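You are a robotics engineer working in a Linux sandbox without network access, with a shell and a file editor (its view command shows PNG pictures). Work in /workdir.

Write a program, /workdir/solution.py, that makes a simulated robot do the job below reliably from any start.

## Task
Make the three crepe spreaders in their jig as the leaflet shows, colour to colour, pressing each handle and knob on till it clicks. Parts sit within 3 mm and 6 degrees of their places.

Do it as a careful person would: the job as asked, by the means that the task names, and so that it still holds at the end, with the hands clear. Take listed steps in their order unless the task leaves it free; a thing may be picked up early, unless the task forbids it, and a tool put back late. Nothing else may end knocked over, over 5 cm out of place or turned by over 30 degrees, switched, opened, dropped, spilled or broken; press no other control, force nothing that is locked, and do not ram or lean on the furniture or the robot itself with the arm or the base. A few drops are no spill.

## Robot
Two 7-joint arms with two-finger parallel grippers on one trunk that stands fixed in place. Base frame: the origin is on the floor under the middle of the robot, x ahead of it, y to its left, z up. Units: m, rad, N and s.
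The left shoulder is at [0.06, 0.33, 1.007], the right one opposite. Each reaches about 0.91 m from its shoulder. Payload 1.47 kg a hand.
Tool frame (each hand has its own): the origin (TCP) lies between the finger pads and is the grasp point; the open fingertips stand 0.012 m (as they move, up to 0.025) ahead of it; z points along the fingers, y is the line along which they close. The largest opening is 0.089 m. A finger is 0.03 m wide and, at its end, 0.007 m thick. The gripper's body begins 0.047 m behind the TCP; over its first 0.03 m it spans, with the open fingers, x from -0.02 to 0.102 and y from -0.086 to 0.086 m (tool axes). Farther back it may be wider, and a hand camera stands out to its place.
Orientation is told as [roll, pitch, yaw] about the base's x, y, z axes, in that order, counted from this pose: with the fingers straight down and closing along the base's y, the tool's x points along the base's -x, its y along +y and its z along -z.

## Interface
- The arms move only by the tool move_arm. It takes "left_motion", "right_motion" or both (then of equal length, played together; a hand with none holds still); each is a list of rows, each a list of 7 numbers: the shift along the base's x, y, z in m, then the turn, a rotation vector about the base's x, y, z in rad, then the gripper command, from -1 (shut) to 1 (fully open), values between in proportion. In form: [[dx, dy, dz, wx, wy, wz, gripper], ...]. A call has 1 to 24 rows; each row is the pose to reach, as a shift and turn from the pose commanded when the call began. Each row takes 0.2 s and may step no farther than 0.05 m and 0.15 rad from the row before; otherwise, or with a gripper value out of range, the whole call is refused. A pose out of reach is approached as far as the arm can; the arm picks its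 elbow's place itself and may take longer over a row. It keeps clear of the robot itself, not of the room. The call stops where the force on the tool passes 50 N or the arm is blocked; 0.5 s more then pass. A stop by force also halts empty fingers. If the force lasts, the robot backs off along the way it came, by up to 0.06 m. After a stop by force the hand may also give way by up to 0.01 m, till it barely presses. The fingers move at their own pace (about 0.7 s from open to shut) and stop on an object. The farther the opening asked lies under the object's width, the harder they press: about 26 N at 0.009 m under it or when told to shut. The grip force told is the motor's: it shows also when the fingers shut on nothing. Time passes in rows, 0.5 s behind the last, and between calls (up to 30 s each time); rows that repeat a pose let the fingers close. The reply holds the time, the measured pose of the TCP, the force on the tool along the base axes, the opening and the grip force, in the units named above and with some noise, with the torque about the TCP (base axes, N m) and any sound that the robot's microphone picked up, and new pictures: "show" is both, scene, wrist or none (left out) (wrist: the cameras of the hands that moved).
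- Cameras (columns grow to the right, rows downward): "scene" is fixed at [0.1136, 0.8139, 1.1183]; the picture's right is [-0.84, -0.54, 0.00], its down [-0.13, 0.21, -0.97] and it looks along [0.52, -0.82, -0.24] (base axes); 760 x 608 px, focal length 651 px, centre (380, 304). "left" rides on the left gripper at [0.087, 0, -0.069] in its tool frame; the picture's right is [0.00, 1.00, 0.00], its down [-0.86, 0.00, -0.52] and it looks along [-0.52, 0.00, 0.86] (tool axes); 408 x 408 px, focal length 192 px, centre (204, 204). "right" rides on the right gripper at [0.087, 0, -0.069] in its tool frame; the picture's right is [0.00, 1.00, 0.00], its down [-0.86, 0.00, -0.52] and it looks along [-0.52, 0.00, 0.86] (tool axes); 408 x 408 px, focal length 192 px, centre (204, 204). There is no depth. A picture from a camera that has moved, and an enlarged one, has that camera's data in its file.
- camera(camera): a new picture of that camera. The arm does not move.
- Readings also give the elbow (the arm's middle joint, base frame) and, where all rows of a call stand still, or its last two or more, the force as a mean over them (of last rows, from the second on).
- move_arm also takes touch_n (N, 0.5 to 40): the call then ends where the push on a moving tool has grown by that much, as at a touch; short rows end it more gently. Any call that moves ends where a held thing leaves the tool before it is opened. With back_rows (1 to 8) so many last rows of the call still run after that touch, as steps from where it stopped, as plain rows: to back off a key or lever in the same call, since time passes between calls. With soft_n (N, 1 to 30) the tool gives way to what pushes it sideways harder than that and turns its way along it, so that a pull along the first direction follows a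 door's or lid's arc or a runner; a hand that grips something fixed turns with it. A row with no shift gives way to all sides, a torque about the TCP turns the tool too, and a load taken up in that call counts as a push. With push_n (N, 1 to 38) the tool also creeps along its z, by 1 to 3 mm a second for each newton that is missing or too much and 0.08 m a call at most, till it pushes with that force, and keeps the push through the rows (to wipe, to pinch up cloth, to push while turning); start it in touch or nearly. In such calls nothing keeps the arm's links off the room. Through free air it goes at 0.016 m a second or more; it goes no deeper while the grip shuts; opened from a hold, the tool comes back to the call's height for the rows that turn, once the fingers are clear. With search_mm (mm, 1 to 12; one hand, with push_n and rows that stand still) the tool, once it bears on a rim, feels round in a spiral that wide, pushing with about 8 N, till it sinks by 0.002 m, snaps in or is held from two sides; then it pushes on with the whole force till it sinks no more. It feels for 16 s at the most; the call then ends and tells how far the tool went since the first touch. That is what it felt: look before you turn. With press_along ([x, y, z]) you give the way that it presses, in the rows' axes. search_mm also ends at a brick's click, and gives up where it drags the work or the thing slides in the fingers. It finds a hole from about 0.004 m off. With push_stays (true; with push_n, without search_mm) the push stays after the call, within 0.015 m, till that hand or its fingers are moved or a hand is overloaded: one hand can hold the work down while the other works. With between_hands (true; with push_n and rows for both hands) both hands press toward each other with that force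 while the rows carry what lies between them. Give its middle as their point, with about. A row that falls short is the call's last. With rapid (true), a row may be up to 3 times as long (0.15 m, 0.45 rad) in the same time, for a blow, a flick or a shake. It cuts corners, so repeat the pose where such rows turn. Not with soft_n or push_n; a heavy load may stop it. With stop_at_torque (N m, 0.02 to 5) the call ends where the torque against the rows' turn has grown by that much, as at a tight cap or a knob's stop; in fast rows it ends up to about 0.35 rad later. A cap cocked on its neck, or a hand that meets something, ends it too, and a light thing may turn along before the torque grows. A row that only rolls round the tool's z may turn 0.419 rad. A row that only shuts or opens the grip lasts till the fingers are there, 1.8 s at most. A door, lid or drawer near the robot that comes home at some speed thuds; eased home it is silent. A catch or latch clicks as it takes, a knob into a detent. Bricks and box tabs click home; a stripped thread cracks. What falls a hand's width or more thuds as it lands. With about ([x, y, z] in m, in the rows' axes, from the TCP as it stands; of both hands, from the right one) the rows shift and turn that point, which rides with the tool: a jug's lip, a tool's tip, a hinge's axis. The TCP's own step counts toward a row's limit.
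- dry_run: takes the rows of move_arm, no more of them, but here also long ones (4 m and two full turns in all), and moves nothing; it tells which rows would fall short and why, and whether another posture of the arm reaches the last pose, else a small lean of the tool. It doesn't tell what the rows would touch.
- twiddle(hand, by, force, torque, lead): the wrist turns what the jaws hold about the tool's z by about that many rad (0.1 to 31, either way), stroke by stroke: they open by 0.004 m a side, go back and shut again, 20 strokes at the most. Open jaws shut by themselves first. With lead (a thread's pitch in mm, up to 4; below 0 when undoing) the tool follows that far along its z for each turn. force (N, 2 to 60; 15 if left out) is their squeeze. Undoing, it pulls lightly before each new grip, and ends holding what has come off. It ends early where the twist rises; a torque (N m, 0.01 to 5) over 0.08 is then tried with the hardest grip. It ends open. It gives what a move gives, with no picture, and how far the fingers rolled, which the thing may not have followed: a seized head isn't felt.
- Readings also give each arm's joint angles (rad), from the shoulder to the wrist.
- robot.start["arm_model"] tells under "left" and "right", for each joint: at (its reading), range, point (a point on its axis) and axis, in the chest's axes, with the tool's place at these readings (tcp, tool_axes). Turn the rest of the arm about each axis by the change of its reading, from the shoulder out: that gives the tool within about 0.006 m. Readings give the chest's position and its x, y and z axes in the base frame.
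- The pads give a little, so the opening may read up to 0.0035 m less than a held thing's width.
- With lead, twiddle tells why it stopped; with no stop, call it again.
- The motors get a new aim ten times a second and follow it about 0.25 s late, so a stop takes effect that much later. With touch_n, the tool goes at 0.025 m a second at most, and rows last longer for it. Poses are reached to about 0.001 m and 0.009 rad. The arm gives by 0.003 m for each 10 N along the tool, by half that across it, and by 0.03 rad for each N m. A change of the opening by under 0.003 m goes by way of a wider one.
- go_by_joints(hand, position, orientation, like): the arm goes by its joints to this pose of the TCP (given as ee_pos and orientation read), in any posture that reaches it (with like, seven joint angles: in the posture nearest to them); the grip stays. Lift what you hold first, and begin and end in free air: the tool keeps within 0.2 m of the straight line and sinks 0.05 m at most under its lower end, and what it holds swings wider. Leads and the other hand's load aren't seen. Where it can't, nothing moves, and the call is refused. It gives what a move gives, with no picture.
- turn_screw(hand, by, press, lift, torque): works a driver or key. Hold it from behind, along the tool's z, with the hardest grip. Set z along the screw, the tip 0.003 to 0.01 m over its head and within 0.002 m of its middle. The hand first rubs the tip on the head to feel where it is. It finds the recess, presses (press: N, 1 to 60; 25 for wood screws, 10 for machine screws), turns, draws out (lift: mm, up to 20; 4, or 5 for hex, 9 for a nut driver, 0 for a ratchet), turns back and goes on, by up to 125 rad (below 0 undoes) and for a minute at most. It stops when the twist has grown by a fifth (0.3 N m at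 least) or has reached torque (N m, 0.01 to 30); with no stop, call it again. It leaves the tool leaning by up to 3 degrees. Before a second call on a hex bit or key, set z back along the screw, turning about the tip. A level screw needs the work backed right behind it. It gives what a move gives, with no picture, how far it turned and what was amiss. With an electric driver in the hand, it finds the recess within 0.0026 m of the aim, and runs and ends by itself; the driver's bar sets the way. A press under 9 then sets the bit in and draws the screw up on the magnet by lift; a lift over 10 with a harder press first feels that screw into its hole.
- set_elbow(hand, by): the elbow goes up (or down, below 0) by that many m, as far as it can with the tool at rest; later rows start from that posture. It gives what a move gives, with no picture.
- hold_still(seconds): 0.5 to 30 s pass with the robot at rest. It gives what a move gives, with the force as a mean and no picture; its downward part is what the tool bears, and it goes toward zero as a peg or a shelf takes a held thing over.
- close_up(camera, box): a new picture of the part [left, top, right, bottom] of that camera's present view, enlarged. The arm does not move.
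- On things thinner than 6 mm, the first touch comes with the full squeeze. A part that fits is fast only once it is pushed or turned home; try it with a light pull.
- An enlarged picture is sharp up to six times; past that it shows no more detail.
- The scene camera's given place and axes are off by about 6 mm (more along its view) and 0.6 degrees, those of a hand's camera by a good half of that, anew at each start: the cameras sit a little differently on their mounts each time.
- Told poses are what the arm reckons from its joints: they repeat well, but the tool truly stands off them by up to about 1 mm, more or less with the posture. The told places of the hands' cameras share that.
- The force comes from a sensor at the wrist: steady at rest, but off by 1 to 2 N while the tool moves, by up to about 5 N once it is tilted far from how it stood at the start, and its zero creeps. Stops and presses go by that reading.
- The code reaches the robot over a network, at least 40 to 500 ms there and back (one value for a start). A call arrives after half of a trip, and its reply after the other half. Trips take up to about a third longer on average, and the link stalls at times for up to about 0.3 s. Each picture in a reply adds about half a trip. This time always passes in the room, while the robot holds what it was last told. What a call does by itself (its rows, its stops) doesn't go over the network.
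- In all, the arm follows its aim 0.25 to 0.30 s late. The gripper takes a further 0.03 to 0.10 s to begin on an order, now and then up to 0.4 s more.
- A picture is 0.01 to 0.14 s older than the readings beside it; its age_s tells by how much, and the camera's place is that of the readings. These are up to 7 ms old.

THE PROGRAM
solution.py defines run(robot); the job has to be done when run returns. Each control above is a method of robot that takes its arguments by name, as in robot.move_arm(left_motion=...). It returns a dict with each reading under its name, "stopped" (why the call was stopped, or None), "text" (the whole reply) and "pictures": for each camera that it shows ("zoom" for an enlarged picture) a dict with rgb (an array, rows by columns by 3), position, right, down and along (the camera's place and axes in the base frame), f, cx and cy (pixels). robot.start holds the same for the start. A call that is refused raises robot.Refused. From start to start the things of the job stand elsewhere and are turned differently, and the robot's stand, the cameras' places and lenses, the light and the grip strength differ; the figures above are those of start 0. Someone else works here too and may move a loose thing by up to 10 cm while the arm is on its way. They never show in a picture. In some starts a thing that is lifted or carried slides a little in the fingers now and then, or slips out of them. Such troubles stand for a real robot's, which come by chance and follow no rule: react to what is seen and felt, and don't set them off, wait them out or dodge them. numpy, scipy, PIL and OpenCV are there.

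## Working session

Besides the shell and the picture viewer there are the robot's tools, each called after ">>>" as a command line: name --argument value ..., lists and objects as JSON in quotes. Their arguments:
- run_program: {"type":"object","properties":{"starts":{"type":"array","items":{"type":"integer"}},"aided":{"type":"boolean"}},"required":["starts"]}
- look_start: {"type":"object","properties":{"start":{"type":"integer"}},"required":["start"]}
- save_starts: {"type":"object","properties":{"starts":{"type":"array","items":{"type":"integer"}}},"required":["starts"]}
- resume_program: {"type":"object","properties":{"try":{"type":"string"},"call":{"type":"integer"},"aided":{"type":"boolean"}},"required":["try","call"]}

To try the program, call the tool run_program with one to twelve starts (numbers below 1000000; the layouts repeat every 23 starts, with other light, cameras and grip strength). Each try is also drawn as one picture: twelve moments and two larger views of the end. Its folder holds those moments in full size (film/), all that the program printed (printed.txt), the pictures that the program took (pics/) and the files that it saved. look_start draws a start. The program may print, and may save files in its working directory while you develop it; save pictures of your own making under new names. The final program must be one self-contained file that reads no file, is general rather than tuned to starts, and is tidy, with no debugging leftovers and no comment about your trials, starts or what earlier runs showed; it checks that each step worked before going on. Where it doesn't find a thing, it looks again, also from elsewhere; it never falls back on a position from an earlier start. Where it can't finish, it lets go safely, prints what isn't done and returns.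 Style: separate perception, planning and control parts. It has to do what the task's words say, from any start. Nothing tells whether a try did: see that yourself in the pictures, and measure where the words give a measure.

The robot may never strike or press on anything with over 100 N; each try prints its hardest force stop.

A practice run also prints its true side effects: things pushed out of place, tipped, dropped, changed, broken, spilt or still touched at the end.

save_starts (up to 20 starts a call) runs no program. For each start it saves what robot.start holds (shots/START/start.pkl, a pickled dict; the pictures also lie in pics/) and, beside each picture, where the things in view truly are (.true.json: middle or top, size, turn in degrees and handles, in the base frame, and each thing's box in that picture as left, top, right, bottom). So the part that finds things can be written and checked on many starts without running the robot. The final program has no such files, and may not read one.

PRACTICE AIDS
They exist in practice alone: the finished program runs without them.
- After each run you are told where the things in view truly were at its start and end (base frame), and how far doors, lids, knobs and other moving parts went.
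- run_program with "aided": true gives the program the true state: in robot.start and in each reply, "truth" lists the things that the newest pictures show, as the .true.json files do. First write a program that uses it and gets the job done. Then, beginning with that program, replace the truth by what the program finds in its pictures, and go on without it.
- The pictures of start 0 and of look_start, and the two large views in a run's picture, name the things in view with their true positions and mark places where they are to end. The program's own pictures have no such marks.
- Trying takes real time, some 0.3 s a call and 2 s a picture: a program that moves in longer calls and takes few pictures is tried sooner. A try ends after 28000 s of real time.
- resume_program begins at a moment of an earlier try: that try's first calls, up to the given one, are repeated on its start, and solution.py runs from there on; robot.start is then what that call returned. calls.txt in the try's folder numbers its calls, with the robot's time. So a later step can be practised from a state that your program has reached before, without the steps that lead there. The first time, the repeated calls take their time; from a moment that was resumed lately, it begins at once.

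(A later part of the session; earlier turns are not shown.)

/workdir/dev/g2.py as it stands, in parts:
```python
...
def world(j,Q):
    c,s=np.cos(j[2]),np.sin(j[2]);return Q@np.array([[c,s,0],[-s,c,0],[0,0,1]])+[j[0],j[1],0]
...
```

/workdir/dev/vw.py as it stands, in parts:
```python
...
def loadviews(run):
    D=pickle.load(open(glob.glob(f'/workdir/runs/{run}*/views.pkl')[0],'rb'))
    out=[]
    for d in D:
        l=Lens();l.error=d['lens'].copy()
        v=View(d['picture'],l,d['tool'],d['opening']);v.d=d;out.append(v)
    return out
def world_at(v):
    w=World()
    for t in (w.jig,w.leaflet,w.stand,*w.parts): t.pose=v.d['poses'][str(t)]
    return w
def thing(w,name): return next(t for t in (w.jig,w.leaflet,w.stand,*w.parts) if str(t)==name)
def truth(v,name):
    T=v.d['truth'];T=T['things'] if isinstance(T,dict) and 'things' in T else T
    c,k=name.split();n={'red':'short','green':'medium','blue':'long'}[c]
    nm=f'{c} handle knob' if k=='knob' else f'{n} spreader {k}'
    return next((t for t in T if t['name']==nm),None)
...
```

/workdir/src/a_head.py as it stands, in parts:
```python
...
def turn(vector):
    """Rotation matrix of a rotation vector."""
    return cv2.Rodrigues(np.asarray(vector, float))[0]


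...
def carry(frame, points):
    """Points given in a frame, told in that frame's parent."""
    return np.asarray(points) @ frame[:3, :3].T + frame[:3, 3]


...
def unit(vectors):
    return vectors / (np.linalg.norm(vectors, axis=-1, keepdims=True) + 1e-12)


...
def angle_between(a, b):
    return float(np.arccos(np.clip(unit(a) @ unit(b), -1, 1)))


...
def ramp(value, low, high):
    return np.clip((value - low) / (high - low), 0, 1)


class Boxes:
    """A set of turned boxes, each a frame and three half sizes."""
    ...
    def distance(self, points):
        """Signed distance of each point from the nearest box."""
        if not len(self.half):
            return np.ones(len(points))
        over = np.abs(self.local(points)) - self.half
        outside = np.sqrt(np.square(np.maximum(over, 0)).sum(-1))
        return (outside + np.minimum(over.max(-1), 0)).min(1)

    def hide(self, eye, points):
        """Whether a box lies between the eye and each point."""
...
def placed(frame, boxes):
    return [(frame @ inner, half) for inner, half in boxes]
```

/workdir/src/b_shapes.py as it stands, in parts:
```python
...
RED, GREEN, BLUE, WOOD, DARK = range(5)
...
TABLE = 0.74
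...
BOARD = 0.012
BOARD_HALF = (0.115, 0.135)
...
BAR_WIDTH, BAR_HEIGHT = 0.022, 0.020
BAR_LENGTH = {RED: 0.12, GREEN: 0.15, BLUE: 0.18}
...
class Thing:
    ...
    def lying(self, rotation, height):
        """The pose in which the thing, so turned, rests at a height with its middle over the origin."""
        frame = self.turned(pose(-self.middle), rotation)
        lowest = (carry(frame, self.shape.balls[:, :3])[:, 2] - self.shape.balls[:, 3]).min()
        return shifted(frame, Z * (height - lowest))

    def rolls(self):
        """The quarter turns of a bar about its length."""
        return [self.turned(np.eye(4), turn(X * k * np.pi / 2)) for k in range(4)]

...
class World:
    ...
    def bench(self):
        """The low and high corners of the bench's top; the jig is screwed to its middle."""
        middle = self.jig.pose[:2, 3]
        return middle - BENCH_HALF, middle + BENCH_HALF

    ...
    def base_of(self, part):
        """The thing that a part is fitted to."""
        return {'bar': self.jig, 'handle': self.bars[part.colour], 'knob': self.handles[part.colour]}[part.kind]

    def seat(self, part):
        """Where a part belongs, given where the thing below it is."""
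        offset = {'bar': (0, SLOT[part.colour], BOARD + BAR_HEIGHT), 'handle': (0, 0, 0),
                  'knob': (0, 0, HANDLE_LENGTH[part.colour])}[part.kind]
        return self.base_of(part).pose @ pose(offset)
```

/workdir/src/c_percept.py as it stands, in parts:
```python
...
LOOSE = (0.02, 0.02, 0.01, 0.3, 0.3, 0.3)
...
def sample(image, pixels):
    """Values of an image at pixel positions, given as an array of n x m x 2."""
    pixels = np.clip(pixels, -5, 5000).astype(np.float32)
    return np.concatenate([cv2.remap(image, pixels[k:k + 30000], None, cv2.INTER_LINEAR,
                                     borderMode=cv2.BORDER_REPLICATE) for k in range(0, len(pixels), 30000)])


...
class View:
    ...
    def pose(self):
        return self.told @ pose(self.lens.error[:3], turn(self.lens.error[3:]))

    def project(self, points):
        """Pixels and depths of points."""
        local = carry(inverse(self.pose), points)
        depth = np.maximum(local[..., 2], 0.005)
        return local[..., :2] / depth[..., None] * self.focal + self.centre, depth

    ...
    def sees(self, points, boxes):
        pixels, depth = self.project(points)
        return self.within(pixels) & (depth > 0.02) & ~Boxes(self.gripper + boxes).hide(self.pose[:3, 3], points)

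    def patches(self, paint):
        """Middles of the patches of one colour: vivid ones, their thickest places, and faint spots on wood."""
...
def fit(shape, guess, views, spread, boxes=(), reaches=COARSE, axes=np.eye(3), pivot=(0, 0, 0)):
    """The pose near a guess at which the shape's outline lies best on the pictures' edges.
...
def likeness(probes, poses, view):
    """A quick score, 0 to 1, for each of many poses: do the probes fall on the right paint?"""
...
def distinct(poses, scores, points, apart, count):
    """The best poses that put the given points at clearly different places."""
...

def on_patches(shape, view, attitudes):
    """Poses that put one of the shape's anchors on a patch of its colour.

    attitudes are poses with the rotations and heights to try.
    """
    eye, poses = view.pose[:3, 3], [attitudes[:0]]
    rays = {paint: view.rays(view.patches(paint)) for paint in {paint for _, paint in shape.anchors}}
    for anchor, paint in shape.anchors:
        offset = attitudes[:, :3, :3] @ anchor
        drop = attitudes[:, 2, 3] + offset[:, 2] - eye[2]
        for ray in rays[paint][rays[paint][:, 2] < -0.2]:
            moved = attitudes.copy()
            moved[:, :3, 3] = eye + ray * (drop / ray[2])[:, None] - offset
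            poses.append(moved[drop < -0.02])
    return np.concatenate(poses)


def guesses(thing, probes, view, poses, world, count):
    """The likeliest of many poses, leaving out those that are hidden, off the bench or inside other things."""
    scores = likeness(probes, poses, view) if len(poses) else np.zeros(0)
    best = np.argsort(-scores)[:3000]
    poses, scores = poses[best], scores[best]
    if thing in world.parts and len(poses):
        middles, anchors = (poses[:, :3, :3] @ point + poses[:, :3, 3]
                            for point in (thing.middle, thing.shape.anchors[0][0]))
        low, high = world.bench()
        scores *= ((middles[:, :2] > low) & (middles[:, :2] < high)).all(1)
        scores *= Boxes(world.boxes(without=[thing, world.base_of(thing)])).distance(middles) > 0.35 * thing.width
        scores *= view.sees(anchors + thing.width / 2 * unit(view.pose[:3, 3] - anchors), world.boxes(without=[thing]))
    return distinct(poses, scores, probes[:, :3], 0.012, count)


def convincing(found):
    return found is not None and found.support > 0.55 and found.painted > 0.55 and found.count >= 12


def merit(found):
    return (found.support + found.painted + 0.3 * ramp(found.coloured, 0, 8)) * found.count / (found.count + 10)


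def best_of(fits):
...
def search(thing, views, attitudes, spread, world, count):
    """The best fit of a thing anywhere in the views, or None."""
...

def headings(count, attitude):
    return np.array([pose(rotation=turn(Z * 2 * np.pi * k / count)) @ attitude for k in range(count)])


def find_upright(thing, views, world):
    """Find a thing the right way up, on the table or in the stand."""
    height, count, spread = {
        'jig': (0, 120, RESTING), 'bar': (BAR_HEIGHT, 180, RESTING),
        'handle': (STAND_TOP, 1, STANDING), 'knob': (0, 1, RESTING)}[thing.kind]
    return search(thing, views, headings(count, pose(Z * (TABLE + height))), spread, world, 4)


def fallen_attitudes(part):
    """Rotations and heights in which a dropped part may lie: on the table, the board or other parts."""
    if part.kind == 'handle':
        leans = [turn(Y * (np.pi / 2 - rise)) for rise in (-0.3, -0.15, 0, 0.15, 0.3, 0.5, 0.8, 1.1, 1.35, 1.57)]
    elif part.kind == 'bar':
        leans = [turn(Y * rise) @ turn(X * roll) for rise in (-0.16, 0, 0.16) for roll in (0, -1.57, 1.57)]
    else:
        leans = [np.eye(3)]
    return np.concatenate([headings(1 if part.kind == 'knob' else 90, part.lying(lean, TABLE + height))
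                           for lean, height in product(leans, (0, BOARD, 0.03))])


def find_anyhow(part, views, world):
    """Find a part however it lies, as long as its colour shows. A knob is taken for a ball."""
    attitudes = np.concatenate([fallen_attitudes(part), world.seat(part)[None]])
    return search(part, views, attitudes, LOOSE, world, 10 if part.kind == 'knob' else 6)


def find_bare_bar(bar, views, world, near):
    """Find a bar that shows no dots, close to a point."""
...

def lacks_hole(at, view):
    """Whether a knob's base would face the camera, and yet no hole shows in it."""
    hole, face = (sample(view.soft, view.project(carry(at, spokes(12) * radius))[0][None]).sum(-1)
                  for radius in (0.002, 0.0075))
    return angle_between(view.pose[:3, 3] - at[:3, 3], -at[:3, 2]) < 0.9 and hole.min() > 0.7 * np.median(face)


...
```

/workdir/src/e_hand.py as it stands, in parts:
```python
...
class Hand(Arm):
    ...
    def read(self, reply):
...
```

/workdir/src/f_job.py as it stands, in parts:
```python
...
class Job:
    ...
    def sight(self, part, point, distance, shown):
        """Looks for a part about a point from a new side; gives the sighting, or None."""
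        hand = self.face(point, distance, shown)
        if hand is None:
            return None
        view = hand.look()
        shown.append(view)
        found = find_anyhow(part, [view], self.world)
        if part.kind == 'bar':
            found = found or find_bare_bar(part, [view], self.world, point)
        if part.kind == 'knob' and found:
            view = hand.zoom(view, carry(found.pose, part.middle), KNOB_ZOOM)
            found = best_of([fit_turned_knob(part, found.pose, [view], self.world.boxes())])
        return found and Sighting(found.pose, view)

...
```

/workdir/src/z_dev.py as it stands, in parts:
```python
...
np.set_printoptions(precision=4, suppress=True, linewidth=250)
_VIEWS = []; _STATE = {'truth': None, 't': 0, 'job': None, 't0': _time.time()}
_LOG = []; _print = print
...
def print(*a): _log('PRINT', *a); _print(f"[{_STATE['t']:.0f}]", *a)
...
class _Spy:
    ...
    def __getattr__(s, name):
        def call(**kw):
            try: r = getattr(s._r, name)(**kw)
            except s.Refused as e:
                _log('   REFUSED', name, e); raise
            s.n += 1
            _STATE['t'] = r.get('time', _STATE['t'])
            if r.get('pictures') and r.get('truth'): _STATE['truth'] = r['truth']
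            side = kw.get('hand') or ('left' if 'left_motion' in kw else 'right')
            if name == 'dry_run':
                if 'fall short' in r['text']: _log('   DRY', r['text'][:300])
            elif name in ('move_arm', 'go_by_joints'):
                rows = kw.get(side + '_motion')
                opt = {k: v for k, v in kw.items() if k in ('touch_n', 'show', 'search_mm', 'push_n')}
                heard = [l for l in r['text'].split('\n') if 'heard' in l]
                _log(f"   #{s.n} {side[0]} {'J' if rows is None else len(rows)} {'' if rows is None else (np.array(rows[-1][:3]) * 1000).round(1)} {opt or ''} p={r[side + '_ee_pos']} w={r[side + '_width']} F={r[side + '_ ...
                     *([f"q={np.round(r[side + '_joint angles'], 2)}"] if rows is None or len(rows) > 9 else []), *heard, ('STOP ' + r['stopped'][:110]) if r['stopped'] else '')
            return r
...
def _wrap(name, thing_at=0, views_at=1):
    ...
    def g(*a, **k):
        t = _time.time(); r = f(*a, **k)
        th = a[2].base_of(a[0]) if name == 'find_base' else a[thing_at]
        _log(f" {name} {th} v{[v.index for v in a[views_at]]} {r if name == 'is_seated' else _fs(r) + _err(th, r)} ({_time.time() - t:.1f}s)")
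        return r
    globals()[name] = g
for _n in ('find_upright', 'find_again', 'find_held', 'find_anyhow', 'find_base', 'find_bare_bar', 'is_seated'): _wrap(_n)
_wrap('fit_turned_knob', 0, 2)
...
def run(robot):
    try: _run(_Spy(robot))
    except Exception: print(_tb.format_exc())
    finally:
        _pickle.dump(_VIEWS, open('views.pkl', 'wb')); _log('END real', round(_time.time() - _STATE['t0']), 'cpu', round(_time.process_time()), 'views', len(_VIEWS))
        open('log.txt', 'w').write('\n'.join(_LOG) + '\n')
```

```bash
cd /workdir && export OMP_NUM_THREADS=1 OPENBLAS_NUM_THREADS=1 && python3 - <<'E'
def sub(f,a,b):
    s=open(f).read(); assert s.count(a)==1,(f,a,s.count(a)); open(f,'w').write(s.replace(a,b))
f='src/c_percept.py';s=open(f).read()
a=s.index('def on_patches');b=s.index('def headings')
s=s[:a]+'''def on_patches(shape, view, attitudes):
    """Poses that put one of the shape's anchors on a patch of its colour.

    attitudes are poses with the rotations and heights to try.
    """
    eye, poses = view.pose[:3, 3], [attitudes[:0]]
    rays = {paint: view.rays(view.patches(paint)) for paint in {paint for _, paint in shape.anchors}}
    for anchor, paint in shape.anchors:
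        offset = attitudes[:, :3, :3] @ anchor
        drop = attitudes[:, 2, 3] + offset[:, 2] - eye[2]
        for ray in rays[paint][rays[paint][:, 2] < -0.2]:
            moved = attitudes.copy()
            moved[:, :3, 3] = eye + ray * (drop / ray[2])[:, None] - offset
            poses.append(moved[drop < -0.02])
    return np.concatenate(poses)


def on_wood(bar, view, world):
    """Poses of a bar that lies level, dots down, with its middle where the view shows wood."""
    low, high = world.bench()
    grid = np.stack(np.meshgrid(*map(np.arange, low, high, (0.008, 0.008)), [0]), -1).reshape(-1, 3)
    poses = []
    for height in (0, BOARD, 0.03):
        attitudes = headings(48, bar.lying(turn(X * np.pi), TABLE + height))[:24]
        middles = grid + carry(attitudes[0], bar.middle)
        wooden = sample(view.chroma, view.project(middles)[0][None])[0, :, WOOD] > 0.5
        places = grid[wooden & view.sees(middles, [])]
        poses.append(np.tile(attitudes, (len(places), 1, 1)))
        poses[-1][:, :3, 3] += np.repeat(places, len(attitudes), 0)
    return np.concatenate(poses)


def guesses(thing, probes, view, poses, world, count):
    """The likeliest of many poses, leaving out those that are hidden, off the bench or inside other things."""
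    scores = likeness(probes, poses, view) if len(poses) else np.zeros(0)
    best = np.argsort(-scores)[:3000]
    poses, scores = poses[best], scores[best]
    if thing in world.parts and len(poses):
        middles, anchors = (poses[:, :3, :3] @ point + poses[:, :3, 3]
                            for point in (thing.middle, thing.shape.anchors[0][0]))
        low, high = world.bench()
        scores *= ((middles[:, :2] > low) & (middles[:, :2] < high)).all(1)
        scores *= Boxes(world.boxes(without=[thing, world.base_of(thing)])).distance(middles) > 0.35 * thing.width
        scores *= view.sees(anchors + thing.width / 2 * unit(view.pose[:3, 3] - anchors), world.boxes(without=[thing]))
    return distinct(poses, scores, probes[:, :3], 0.012, count)


def convincing(found):
    """Whether enough of a shape was found. Glare may wash out some of its colour if the rest fits well."""
    return found.count >= 12 and (min(found.support, found.painted) > 0.55 or found.support + found.painted > 1.25)


def merit(found):
    return (found.support + found.painted + 0.3 * ramp(found.coloured, 0, 8)) * found.count / (found.count + 10)


def best_of(fits):
    return max(filter(convincing, fits), key=merit, default=None)


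def fits_by_colour(thing, view, attitudes, spread, world, count):
    """The convincing fits of a thing to the patches of its colour in a view."""
    starts = guesses(thing, thing.shape.probes, view, on_patches(thing.shape, view, attitudes), world, count)
    boxes = world.boxes(without=[thing])
    return list(filter(convincing, (fit(thing.shape, start, [view], spread, boxes, pivot=thing.middle)
                                    for start in starts)))


'''+s[b:]
a=s.index("    return search(thing, views, headings(count");b=s.index('def fallen_attitudes')
s=s[:a]+'''    attitudes = headings(count, pose(Z * (TABLE + height)))
    singles = [found for view in views for found in fits_by_colour(thing, view, attitudes, spread, world, 4)]
    singles = sorted(singles, key=merit, reverse=True)[:4]
    joint = best_of(fit(thing.shape, found.pose, views, spread, world.boxes(without=[thing]), pivot=thing.middle)
                    for found in singles)
    return joint or best_of(found for found in singles if found.support > 0.8 and found.count > 60)


'''+s[b:]
a=s.index('def find_anyhow');b=s.index('def lacks_hole')
s=s[:a]+'''def is_scenery(bar, at, view, world):
    """Whether a bar's fit has only caught other wood: a known thing, or a strip of the jig's darker board."""
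    eye, boxes = view.pose[:3, 3], world.boxes(without=[bar])
    spine = carry(at, bar.middle + np.outer(np.linspace(-0.45, 0.45, 12), X * BAR_LENGTH[bar.colour]))
    rays = unit(spine + Z * BAR_HEIGHT / 2 - eye)
    on_table = eye + rays * ((TABLE - eye[2]) / rays[:, 2:])
    if Boxes(world.boxes(without=[bar, world.jig])).hide(eye, on_table).mean() > 0.6:
        return True
    board = carry(world.jig.pose, [(*np.multiply(shares, BOARD_HALF), BOARD + 0.001)
                                   for shares in product(np.linspace(-0.95, 0.95, 24), repeat=2)])
    aside = np.linalg.norm(unit(board - eye)[:, None] - rays, axis=-1).min(1) * np.linalg.norm(spine[6] - eye)
    board = board[(aside < 0.03) & view.sees(board, boxes + placed(at, bar.shape.boxes))]
    if len(board) < 8:
        return False
    own, beside = (np.median(sample(view.soft, view.project(points)[0][None]).sum(-1)) for points in (on_table, board))
    return own < 1.33 * beside


def find_anyhow(part, view, world):
    """Find a part however it lies. A knob is taken for a ball; a bar needn't show its dots."""
    attitudes = np.concatenate([fallen_attitudes(part), world.seat(part)[None]])
    fits = fits_by_colour(part, view, attitudes, LOOSE, world, 10 if part.kind == 'knob' else 6)
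    if part.kind != 'bar':
        return best_of(fits)
    boxes = world.boxes(without=[part])
    spine = np.array([(x, 0, -BAR_HEIGHT / 2, 0.0125, WOOD)
                      for x in np.linspace(-1, 1, 8) * (BAR_LENGTH[part.colour] / 2 - 0.006)])
    fits += [fit(part.shape, start, [view], LOOSE, boxes, pivot=part.middle)
             for start in guesses(part, spine, view, on_wood(part, view, world), world, 12)]
    fits = [found for found in fits
            if convincing(found) and found.count > 40 and not is_scenery(part, found.pose, view, world)]
    found = min(fits, key=lambda found: found.error, default=None)
    return found and best_of(fit(part.shape, found.pose @ roll, [view], LOOSE, boxes, pivot=part.middle)
                             for roll in part.rolls())


'''+s[b:]
open(f,'w').write(s)
sub('src/f_job.py','''        found = find_anyhow(part, [view], self.world)
        if part.kind == 'bar':
            found = found or find_bare_bar(part, [view], self.world, point)
''','''        found = find_anyhow(part, view, self.world)
''')
sub('src/z_dev.py',"'find_base', 'find_bare_bar', ","'find_base', ")
sub('src/z_dev.py',"v{[v.index for v in a[views_at]]}","v{[v.index for v in (a[views_at] if isinstance(a[views_at], list) else [a[views_at]])]}")
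sub('src/z_dev.py',"""            try: r = getattr(s._r, name)(**kw)
""","""            side = kw.get('hand') or ('left' if 'left_motion' in kw else 'right')
            h = _STATE['job'] and next(h for h in _STATE['job'].hands if h.side == side)
            try: r = getattr(s._r, name)(**kw)
""")
sub('src/z_dev.py',"""            side = kw.get('hand') or ('left' if 'left_motion' in kw else 'right')
            if name == 'dry_run':
""","""            if name == 'move_arm': _MOVES.append((s.n, side, h.joints, h.tool, kw, r[side + '_joint angles'], r['stopped'], r['time']))
            if name == 'dry_run':
                _MOVES.append((s.n, side, h.joints, h.tool, kw, None, r['text'], 0))
""")
sub('src/z_dev.py',"_VIEWS = []; ","_VIEWS = []; _MOVES = []; ")
sub('src/z_dev.py',"_pickle.dump(_VIEWS, open('views.pkl', 'wb')); ","_pickle.dump(_VIEWS, open('views.pkl', 'wb')); _pickle.dump(_MOVES, open('moves.pkl', 'wb')); ")
E
grep -n "convincing(" src/*.py | cut -c1-150
cat > dev/anyhow.py <<'E'
exec(open('/workdir/dev/vw.py').read())
import re
# anyhow.py KIND RUN...: replay find_anyhow calls
for run in sys.argv[2:]:
    V=loadviews(run);out=[]
    for l in open(glob.glob(f'/workdir/runs/{run}*/log.txt')[0]):
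        m=re.search(r'find_anyhow (\w+ %s) v\[(\d+)\]'%sys.argv[1],l)
        if not m: continue
        v=V[int(m.group(2))];w=world_at(v);p=thing(w,m.group(1));t=truth(v,m.group(1));t0=time.time()
        f=find_anyhow(p,v,w);vis=t and v.sees(np.array([t['centre']])+Z*.013,w.boxes([p]))[0]
        if f is None: out.append(f"{m.group(2)}:{'MISS' if vis else '-'}")
        else:
            e=np.linalg.norm(carry(f.pose,p.middle)-t['centre'])*1000 if t else 999
            out.append(f"{m.group(2)}:{'ok' if e<25 else 'FALSE'}({e:.0f},{np.degrees(angle_between(f.pose[:3,2],Z)):.0f}/{t and t['tilt']},{f.support:.2f},{f.error:.2f})")
    print(run,*out,f'{time.time()-t0:.1f}s' if out else '',flush=True)
E
(python3 dev/anyhow.py bar 015_start56 015_start66 > /tmp/a1.txt &  python3 dev/anyhow.py bar 015_start63 014_start53 014_start47 > /tmp/a2.txt; wait); cat /tmp/a1.txt /tmp/a2.txt
```

```text
src/c_percept.py:323:def convincing(found):
src/c_percept.py:403:            if convincing(found) and found.count > 40 and not is_scenery(part, found.pose, view, world)]
src/c_percept.py:433:    if not convincing(found):
src/c_percept.py:480:    return convincing(found) and found.coloured > 3 and part.apart(seat, found.pose) < 0.004
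015_start56 29:ok(0,177/180,1.00,0.08) 30:ok(4,179/180,1.00,0.15) 32:MISS 33:- 34:- 36:ok(1,177/180,1.00,0.06) 37:ok(5,179/180,1.00,0.10) 39:ok(12,178/180,1.00,0.10) 40:MISS 41:- 42:ok(12,178/180,1.00,0.06) 43:- 44:FALSE(607,163/180,0.95,0.20) 45:- 48:ok(2,177/180,1.00,0.14) 49:ok(2,178/180,1.00,0.08) 51:ok(3,87/90,1.00,0.14) 52:ok(23,86/90,0.79,0.26) 54:ok(12,91/90,1.00,0.14) 55:ok(15,90/90,0.96,0.11) 56:- 57:ok(11,93/90,1.00,0.10) 58:- 60:FALSE(142,177/90,0.79,0.29) 61:MISS 63:FALSE(144,91/90,0.78,0.29) 64:MISS 66:FALSE(114,176/90,0.85,0.22) 67:FALSE(145,172/90,0.82,0.25) 68:- 69:FALSE(564,27/90,0.81,0.31) 70:ok(5,89/90,0.98,0.12) 71:MISS 72:MISS 74:ok(2,169/90,1.00,0.06) 75:ok(2,88/90,1.00,0.11) 78:ok(2,87/90,1.00,0.13) 79:ok(10,175/90,0.95,0.17) 1.3s
015_start66 23:ok(2,6/0,1.00,0.32) 24:ok(3,5/0,0.97,0.29) 1.1s
015_start63 18:- 19:FALSE(628,164/0,0.86,0.25) 20:- 21:- 28:MISS 29:MISS 30:ok(1,2/0,0.88,0.37) 31:MISS 32:MISS 33:- 35:ok(4,3/0,0.86,0.37) 36:ok(1,2/0,0.99,0.26) 1.2s
014_start53 19:FALSE(26,13/0,0.98,0.29) 20:ok(2,1/0,0.99,0.20) 23:ok(22,172/180,0.95,0.25) 24:ok(3,92/180,1.00,0.09) 25:ok(3,79/180,1.00,0.09) 26:ok(3,177/180,1.00,0.08) 27:ok(10,173/180,0.91,0.21) 28:ok(2,173/180,0.97,0.14) 29:MISS 30:- 31:ok(1,173/180,0.94,0.18) 32:- 33:- 34:FALSE(115,161/180,0.79,0.42) 35:- 36:- 37:- 38:- 39:- 40:- 54:ok(3,173/180,1.00,0.09) 55:MISS 56:MISS 57:MISS 58:ok(3,98/180,1.00,0.17) 59:ok(16,102/180,0.84,0.30) 60:ok(3,88/180,0.99,0.12) 61:ok(2,178/180,0.96,0.18) 62:- 63:- 64:FALSE(157,163/180,0.94,0.16) 65:- 66:- 67:- 68:- 69:- 70:- 71:- 72:ok(2,180/180,0.95,0.20) 73:ok(4,174/180,1.00,0.08) 74:ok(2,177/180,1.00,0.08) 75:ok(5,108/180,1.00,0.16) 76:- 77:- 78:MISS 79:ok(10,135/180,0.95,0.28) 1.6s
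014_start47 25:FALSE(27,177/90,0.98,0.14) 26:ok(16,172/90,0.95,0.21) 29:ok(2,88/90,1.00,0.07) 30:ok(11,87/90,0.94,0.13) 33:ok(3,86/90,1.00,0.10) 34:ok(3,89/90,1.00,0.07) 37:ok(3,88/90,1.00,0.12) 38:ok(3,89/90,1.00,0.08) 41:ok(3,90/90,1.00,0.12) 42:ok(3,88/90,0.99,0.10) 45:ok(3,90/90,1.00,0.11) 46:ok(3,88/90,1.00,0.10) 49:ok(5,95/90,1.00,0.12) 50:ok(3,88/90,0.99,0.09) 53:ok(4,92/90,1.00,0.12) 54:ok(3,88/90,0.98,0.11) 57:ok(5,90/90,1.00,0.14) 58:ok(2,89/90,1.00,0.08) 61:ok(5,91/90,1.00,0.13) 62:ok(3,88/90,0.99,0.10) 65:ok(5,90/90,1.00,0.12) 66:ok(3,87/90,1.00,0.09) 69:ok(2,177/90,1.00,0.14) 70:ok(2,89/90,1.00,0.08) 73:ok(3,1/0,0.99,0.19) 74:ok(2,0/0,1.00,0.14) 1.3s
```

```bash
cd /workdir && ls && wc -l src/*.py && cat build.sh && cat src/z_dev.py
```

```text
build.sh
dev
pics
runs
shots
solution.py
src
start0
   122 src/a_head.py
   285 src/b_shapes.py
   511 src/c_percept.py
   469 src/d_plan.py
   127 src/e_hand.py
   452 src/f_job.py
    97 src/z_dev.py
  2063 total
#!/bin/bash
cd /workdir
if [ "$1" = final ]; then cat src/[a-y]_*.py > solution.py; else cat src/[a-z]_*.py $1 > solution.py; fi
python3 -m py_compile solution.py && rm -rf __pycache__ && wc -l solution.py


# ---- DEV ONLY ----
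import pickle as _pickle, time as _time, traceback as _tb
np.set_printoptions(precision=4, suppress=True, linewidth=250)
_VIEWS = []; _MOVES = []; _STATE = {'truth': None, 't': 0, 'job': None, 't0': _time.time()}
_LOG = []; _print = print
def _log(*a): _LOG.append(f"[{_STATE['t']:6.1f}] " + ' '.join(map(str, a)))
def print(*a): _log('PRINT', *a); _print(f"[{_STATE['t']:.0f}]", *a)
def _fs(f): return 'None' if not f else f"p={f.pose[:3,3]} z={f.pose[:3,2].round(3)} yaw={np.degrees(heading_of(f.pose[:3,0])):.1f} sup={f.support:.2f} pnt={f.painted:.2f} n={f.count} e={f.error:.2f}"
def _true(th):
    n = {RED: 'short', GREEN: 'medium', BLUE: 'long'}
    if th.colour is None or not _STATE['truth']: return None
    name = f'{COLOURS[th.colour]} handle knob' if th.kind == 'knob' else f'{n[th.colour]} spreader {th.kind}'
    T = _STATE['truth']; T = T['things'] if isinstance(T, dict) and 'things' in T else T
    return next((t for t in T if t['name'] == name), None)
def _err(th, f):
    t = _true(th)
    if not t: return ''
    return f" TRUE c={t['centre']} tilt={t.get('tilt')}" + (f" err={((carry(f.pose, th.middle) - t['centre']) * 1000).round(1)}" if f else '')
class _Spy:
    def __init__(s, robot): s._r = robot; s.start = robot.start; s.Refused = robot.Refused; s.n = 0
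    def __getattr__(s, name):
        def call(**kw):
            side = kw.get('hand') or ('left' if 'left_motion' in kw else 'right')
            h = _STATE['job'] and next(h for h in _STATE['job'].hands if h.side == side)
            try: r = getattr(s._r, name)(**kw)
            except s.Refused as e:
                _log('   REFUSED', name, e); raise
            s.n += 1
            _STATE['t'] = r.get('time', _STATE['t'])
            if r.get('pictures') and r.get('truth'): _STATE['truth'] = r['truth']
            if name == 'move_arm': _MOVES.append((s.n, side, h.joints, h.tool, kw, r[side + '_joint angles'], r['stopped'], r['time']))
            if name == 'dry_run':
                _MOVES.append((s.n, side, h.joints, h.tool, kw, None, r['text'], 0))
                if 'fall short' in r['text']: _log('   DRY', r['text'][:300])
            elif name in ('move_arm', 'go_by_joints'):
                rows = kw.get(side + '_motion')
                opt = {k: v for k, v in kw.items() if k in ('touch_n', 'show', 'search_mm', 'push_n')}
                heard = [l for l in r['text'].split('\n') if 'heard' in l]
                _log(f"   #{s.n} {side[0]} {'J' if rows is None else len(rows)} {'' if rows is None else (np.array(rows[-1][:3]) * 1000).round(1)} {opt or ''} p={r[side + '_ee_pos']} w={r[side + '_width']} F={r[side + '_ft_force']}",
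                     *([f"q={np.round(r[side + '_joint angles'], 2)}"] if rows is None or len(rows) > 9 else []), *heard, ('STOP ' + r['stopped'][:110]) if r['stopped'] else '')
            return r
        return call
_View_init = View.__init__
def _vi(self, picture, lens, tool, opening):
    _View_init(self, picture, lens, tool, opening)
    job = _STATE['job']; self.index = len(_VIEWS)
    hand = next(h for h in job.hands if h.lens is lens); w = job.world
    _VIEWS.append(dict(picture=picture, side=hand.side, lens=lens.error.copy(), tool=tool, opening=opening, t=_STATE['t'], truth=_STATE['truth'],
                       poses={str(t): t.pose for t in (w.jig, w.leaflet, w.stand, *w.parts)}, part=str(hand.part), hold=hand.hold))
View.__init__ = _vi
def _wrap(name, thing_at=0, views_at=1):
    f = globals()[name]
    def g(*a, **k):
        t = _time.time(); r = f(*a, **k)
        th = a[2].base_of(a[0]) if name == 'find_base' else a[thing_at]
        _log(f" {name} {th} v{[v.index for v in (a[views_at] if isinstance(a[views_at], list) else [a[views_at]])]} {r if name == 'is_seated' else _fs(r) + _err(th, r)} ({_time.time() - t:.1f}s)")
        return r
    globals()[name] = g
for _n in ('find_upright', 'find_again', 'find_held', 'find_anyhow', 'find_base', 'is_seated'): _wrap(_n)
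_wrap('fit_turned_knob', 0, 2)
_fsi = fit_sightings
def fit_sightings(part, sightings, world):
    r = _fsi(part, sightings, world); _log(' fit_sightings', part, None if r is None else (carry(r, part.middle), r[:3, 2].round(3)), _err(part, None)); return r
_fl = find_leaflet
def find_leaflet(views):
    r = _fl(views); _log(' leaflet', None if r is None else (r[:3, 3], round(float(heading_of(r[:3, 0])), 3))); return r
_cal = calibrate
def calibrate(lens, views, jig, boxes):
    r = _cal(lens, views, jig, boxes); _log(' calibrate', [v.index for v in views], lens.error * 1000, r[:3, 3], round(float(heading_of(r[:3, 0])), 4)); return r
def _ht(T):
    f = np.cross(Z, T[:3, 1]); return np.round([heading_of(f), np.arctan2(T[:3, 2] @ unit(f), -T[2, 2])], 2)
_pick = Planner.pick
def _pk(self, part, *a, **k):
    t = _time.time(); p = _pick(self, part, *a, **k)
    _log(f'PICK {part}', p and (p.arm.side, _ht(part.pose @ p.grip), p.grip[:3, 3], round(p.opening, 3), p.approach.joints.round(2)), f'({_time.time() - t:.1f}s)'); return p
Planner.pick = _pk
def _trace(name):
    f = getattr(Job, name)
    def g(self, *a, **k):
        _log(name.upper(), *[str(x) for x in a if isinstance(x, Thing)]); r = f(self, *a, **k)
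        if isinstance(r, (bool, np.bool_)): _log(name.upper(), '->', r)
        return r
    setattr(Job, name, g)
for _n in ('fit_part', 'insert', 'lower', 'release', 'free_hands', 'find', 'bring', 'set_down', 'rearrange', 'missing', 'shove'):
    if hasattr(Job, _n): _trace(_n)
_Job_init = Job.__init__
def _ji(self, robot): _Job_init(self, robot); _STATE['job'] = self
Job.__init__ = _ji
_run = run
def run(robot):
    try: _run(_Spy(robot))
    except Exception: print(_tb.format_exc())
    finally:
        _pickle.dump(_VIEWS, open('views.pkl', 'wb')); _pickle.dump(_MOVES, open('moves.pkl', 'wb')); _log('END real', round(_time.time() - _STATE['t0']), 'cpu', round(_time.process_time()), 'views', len(_VIEWS))
        open('log.txt', 'w').write('\n'.join(_LOG) + '\n')
```

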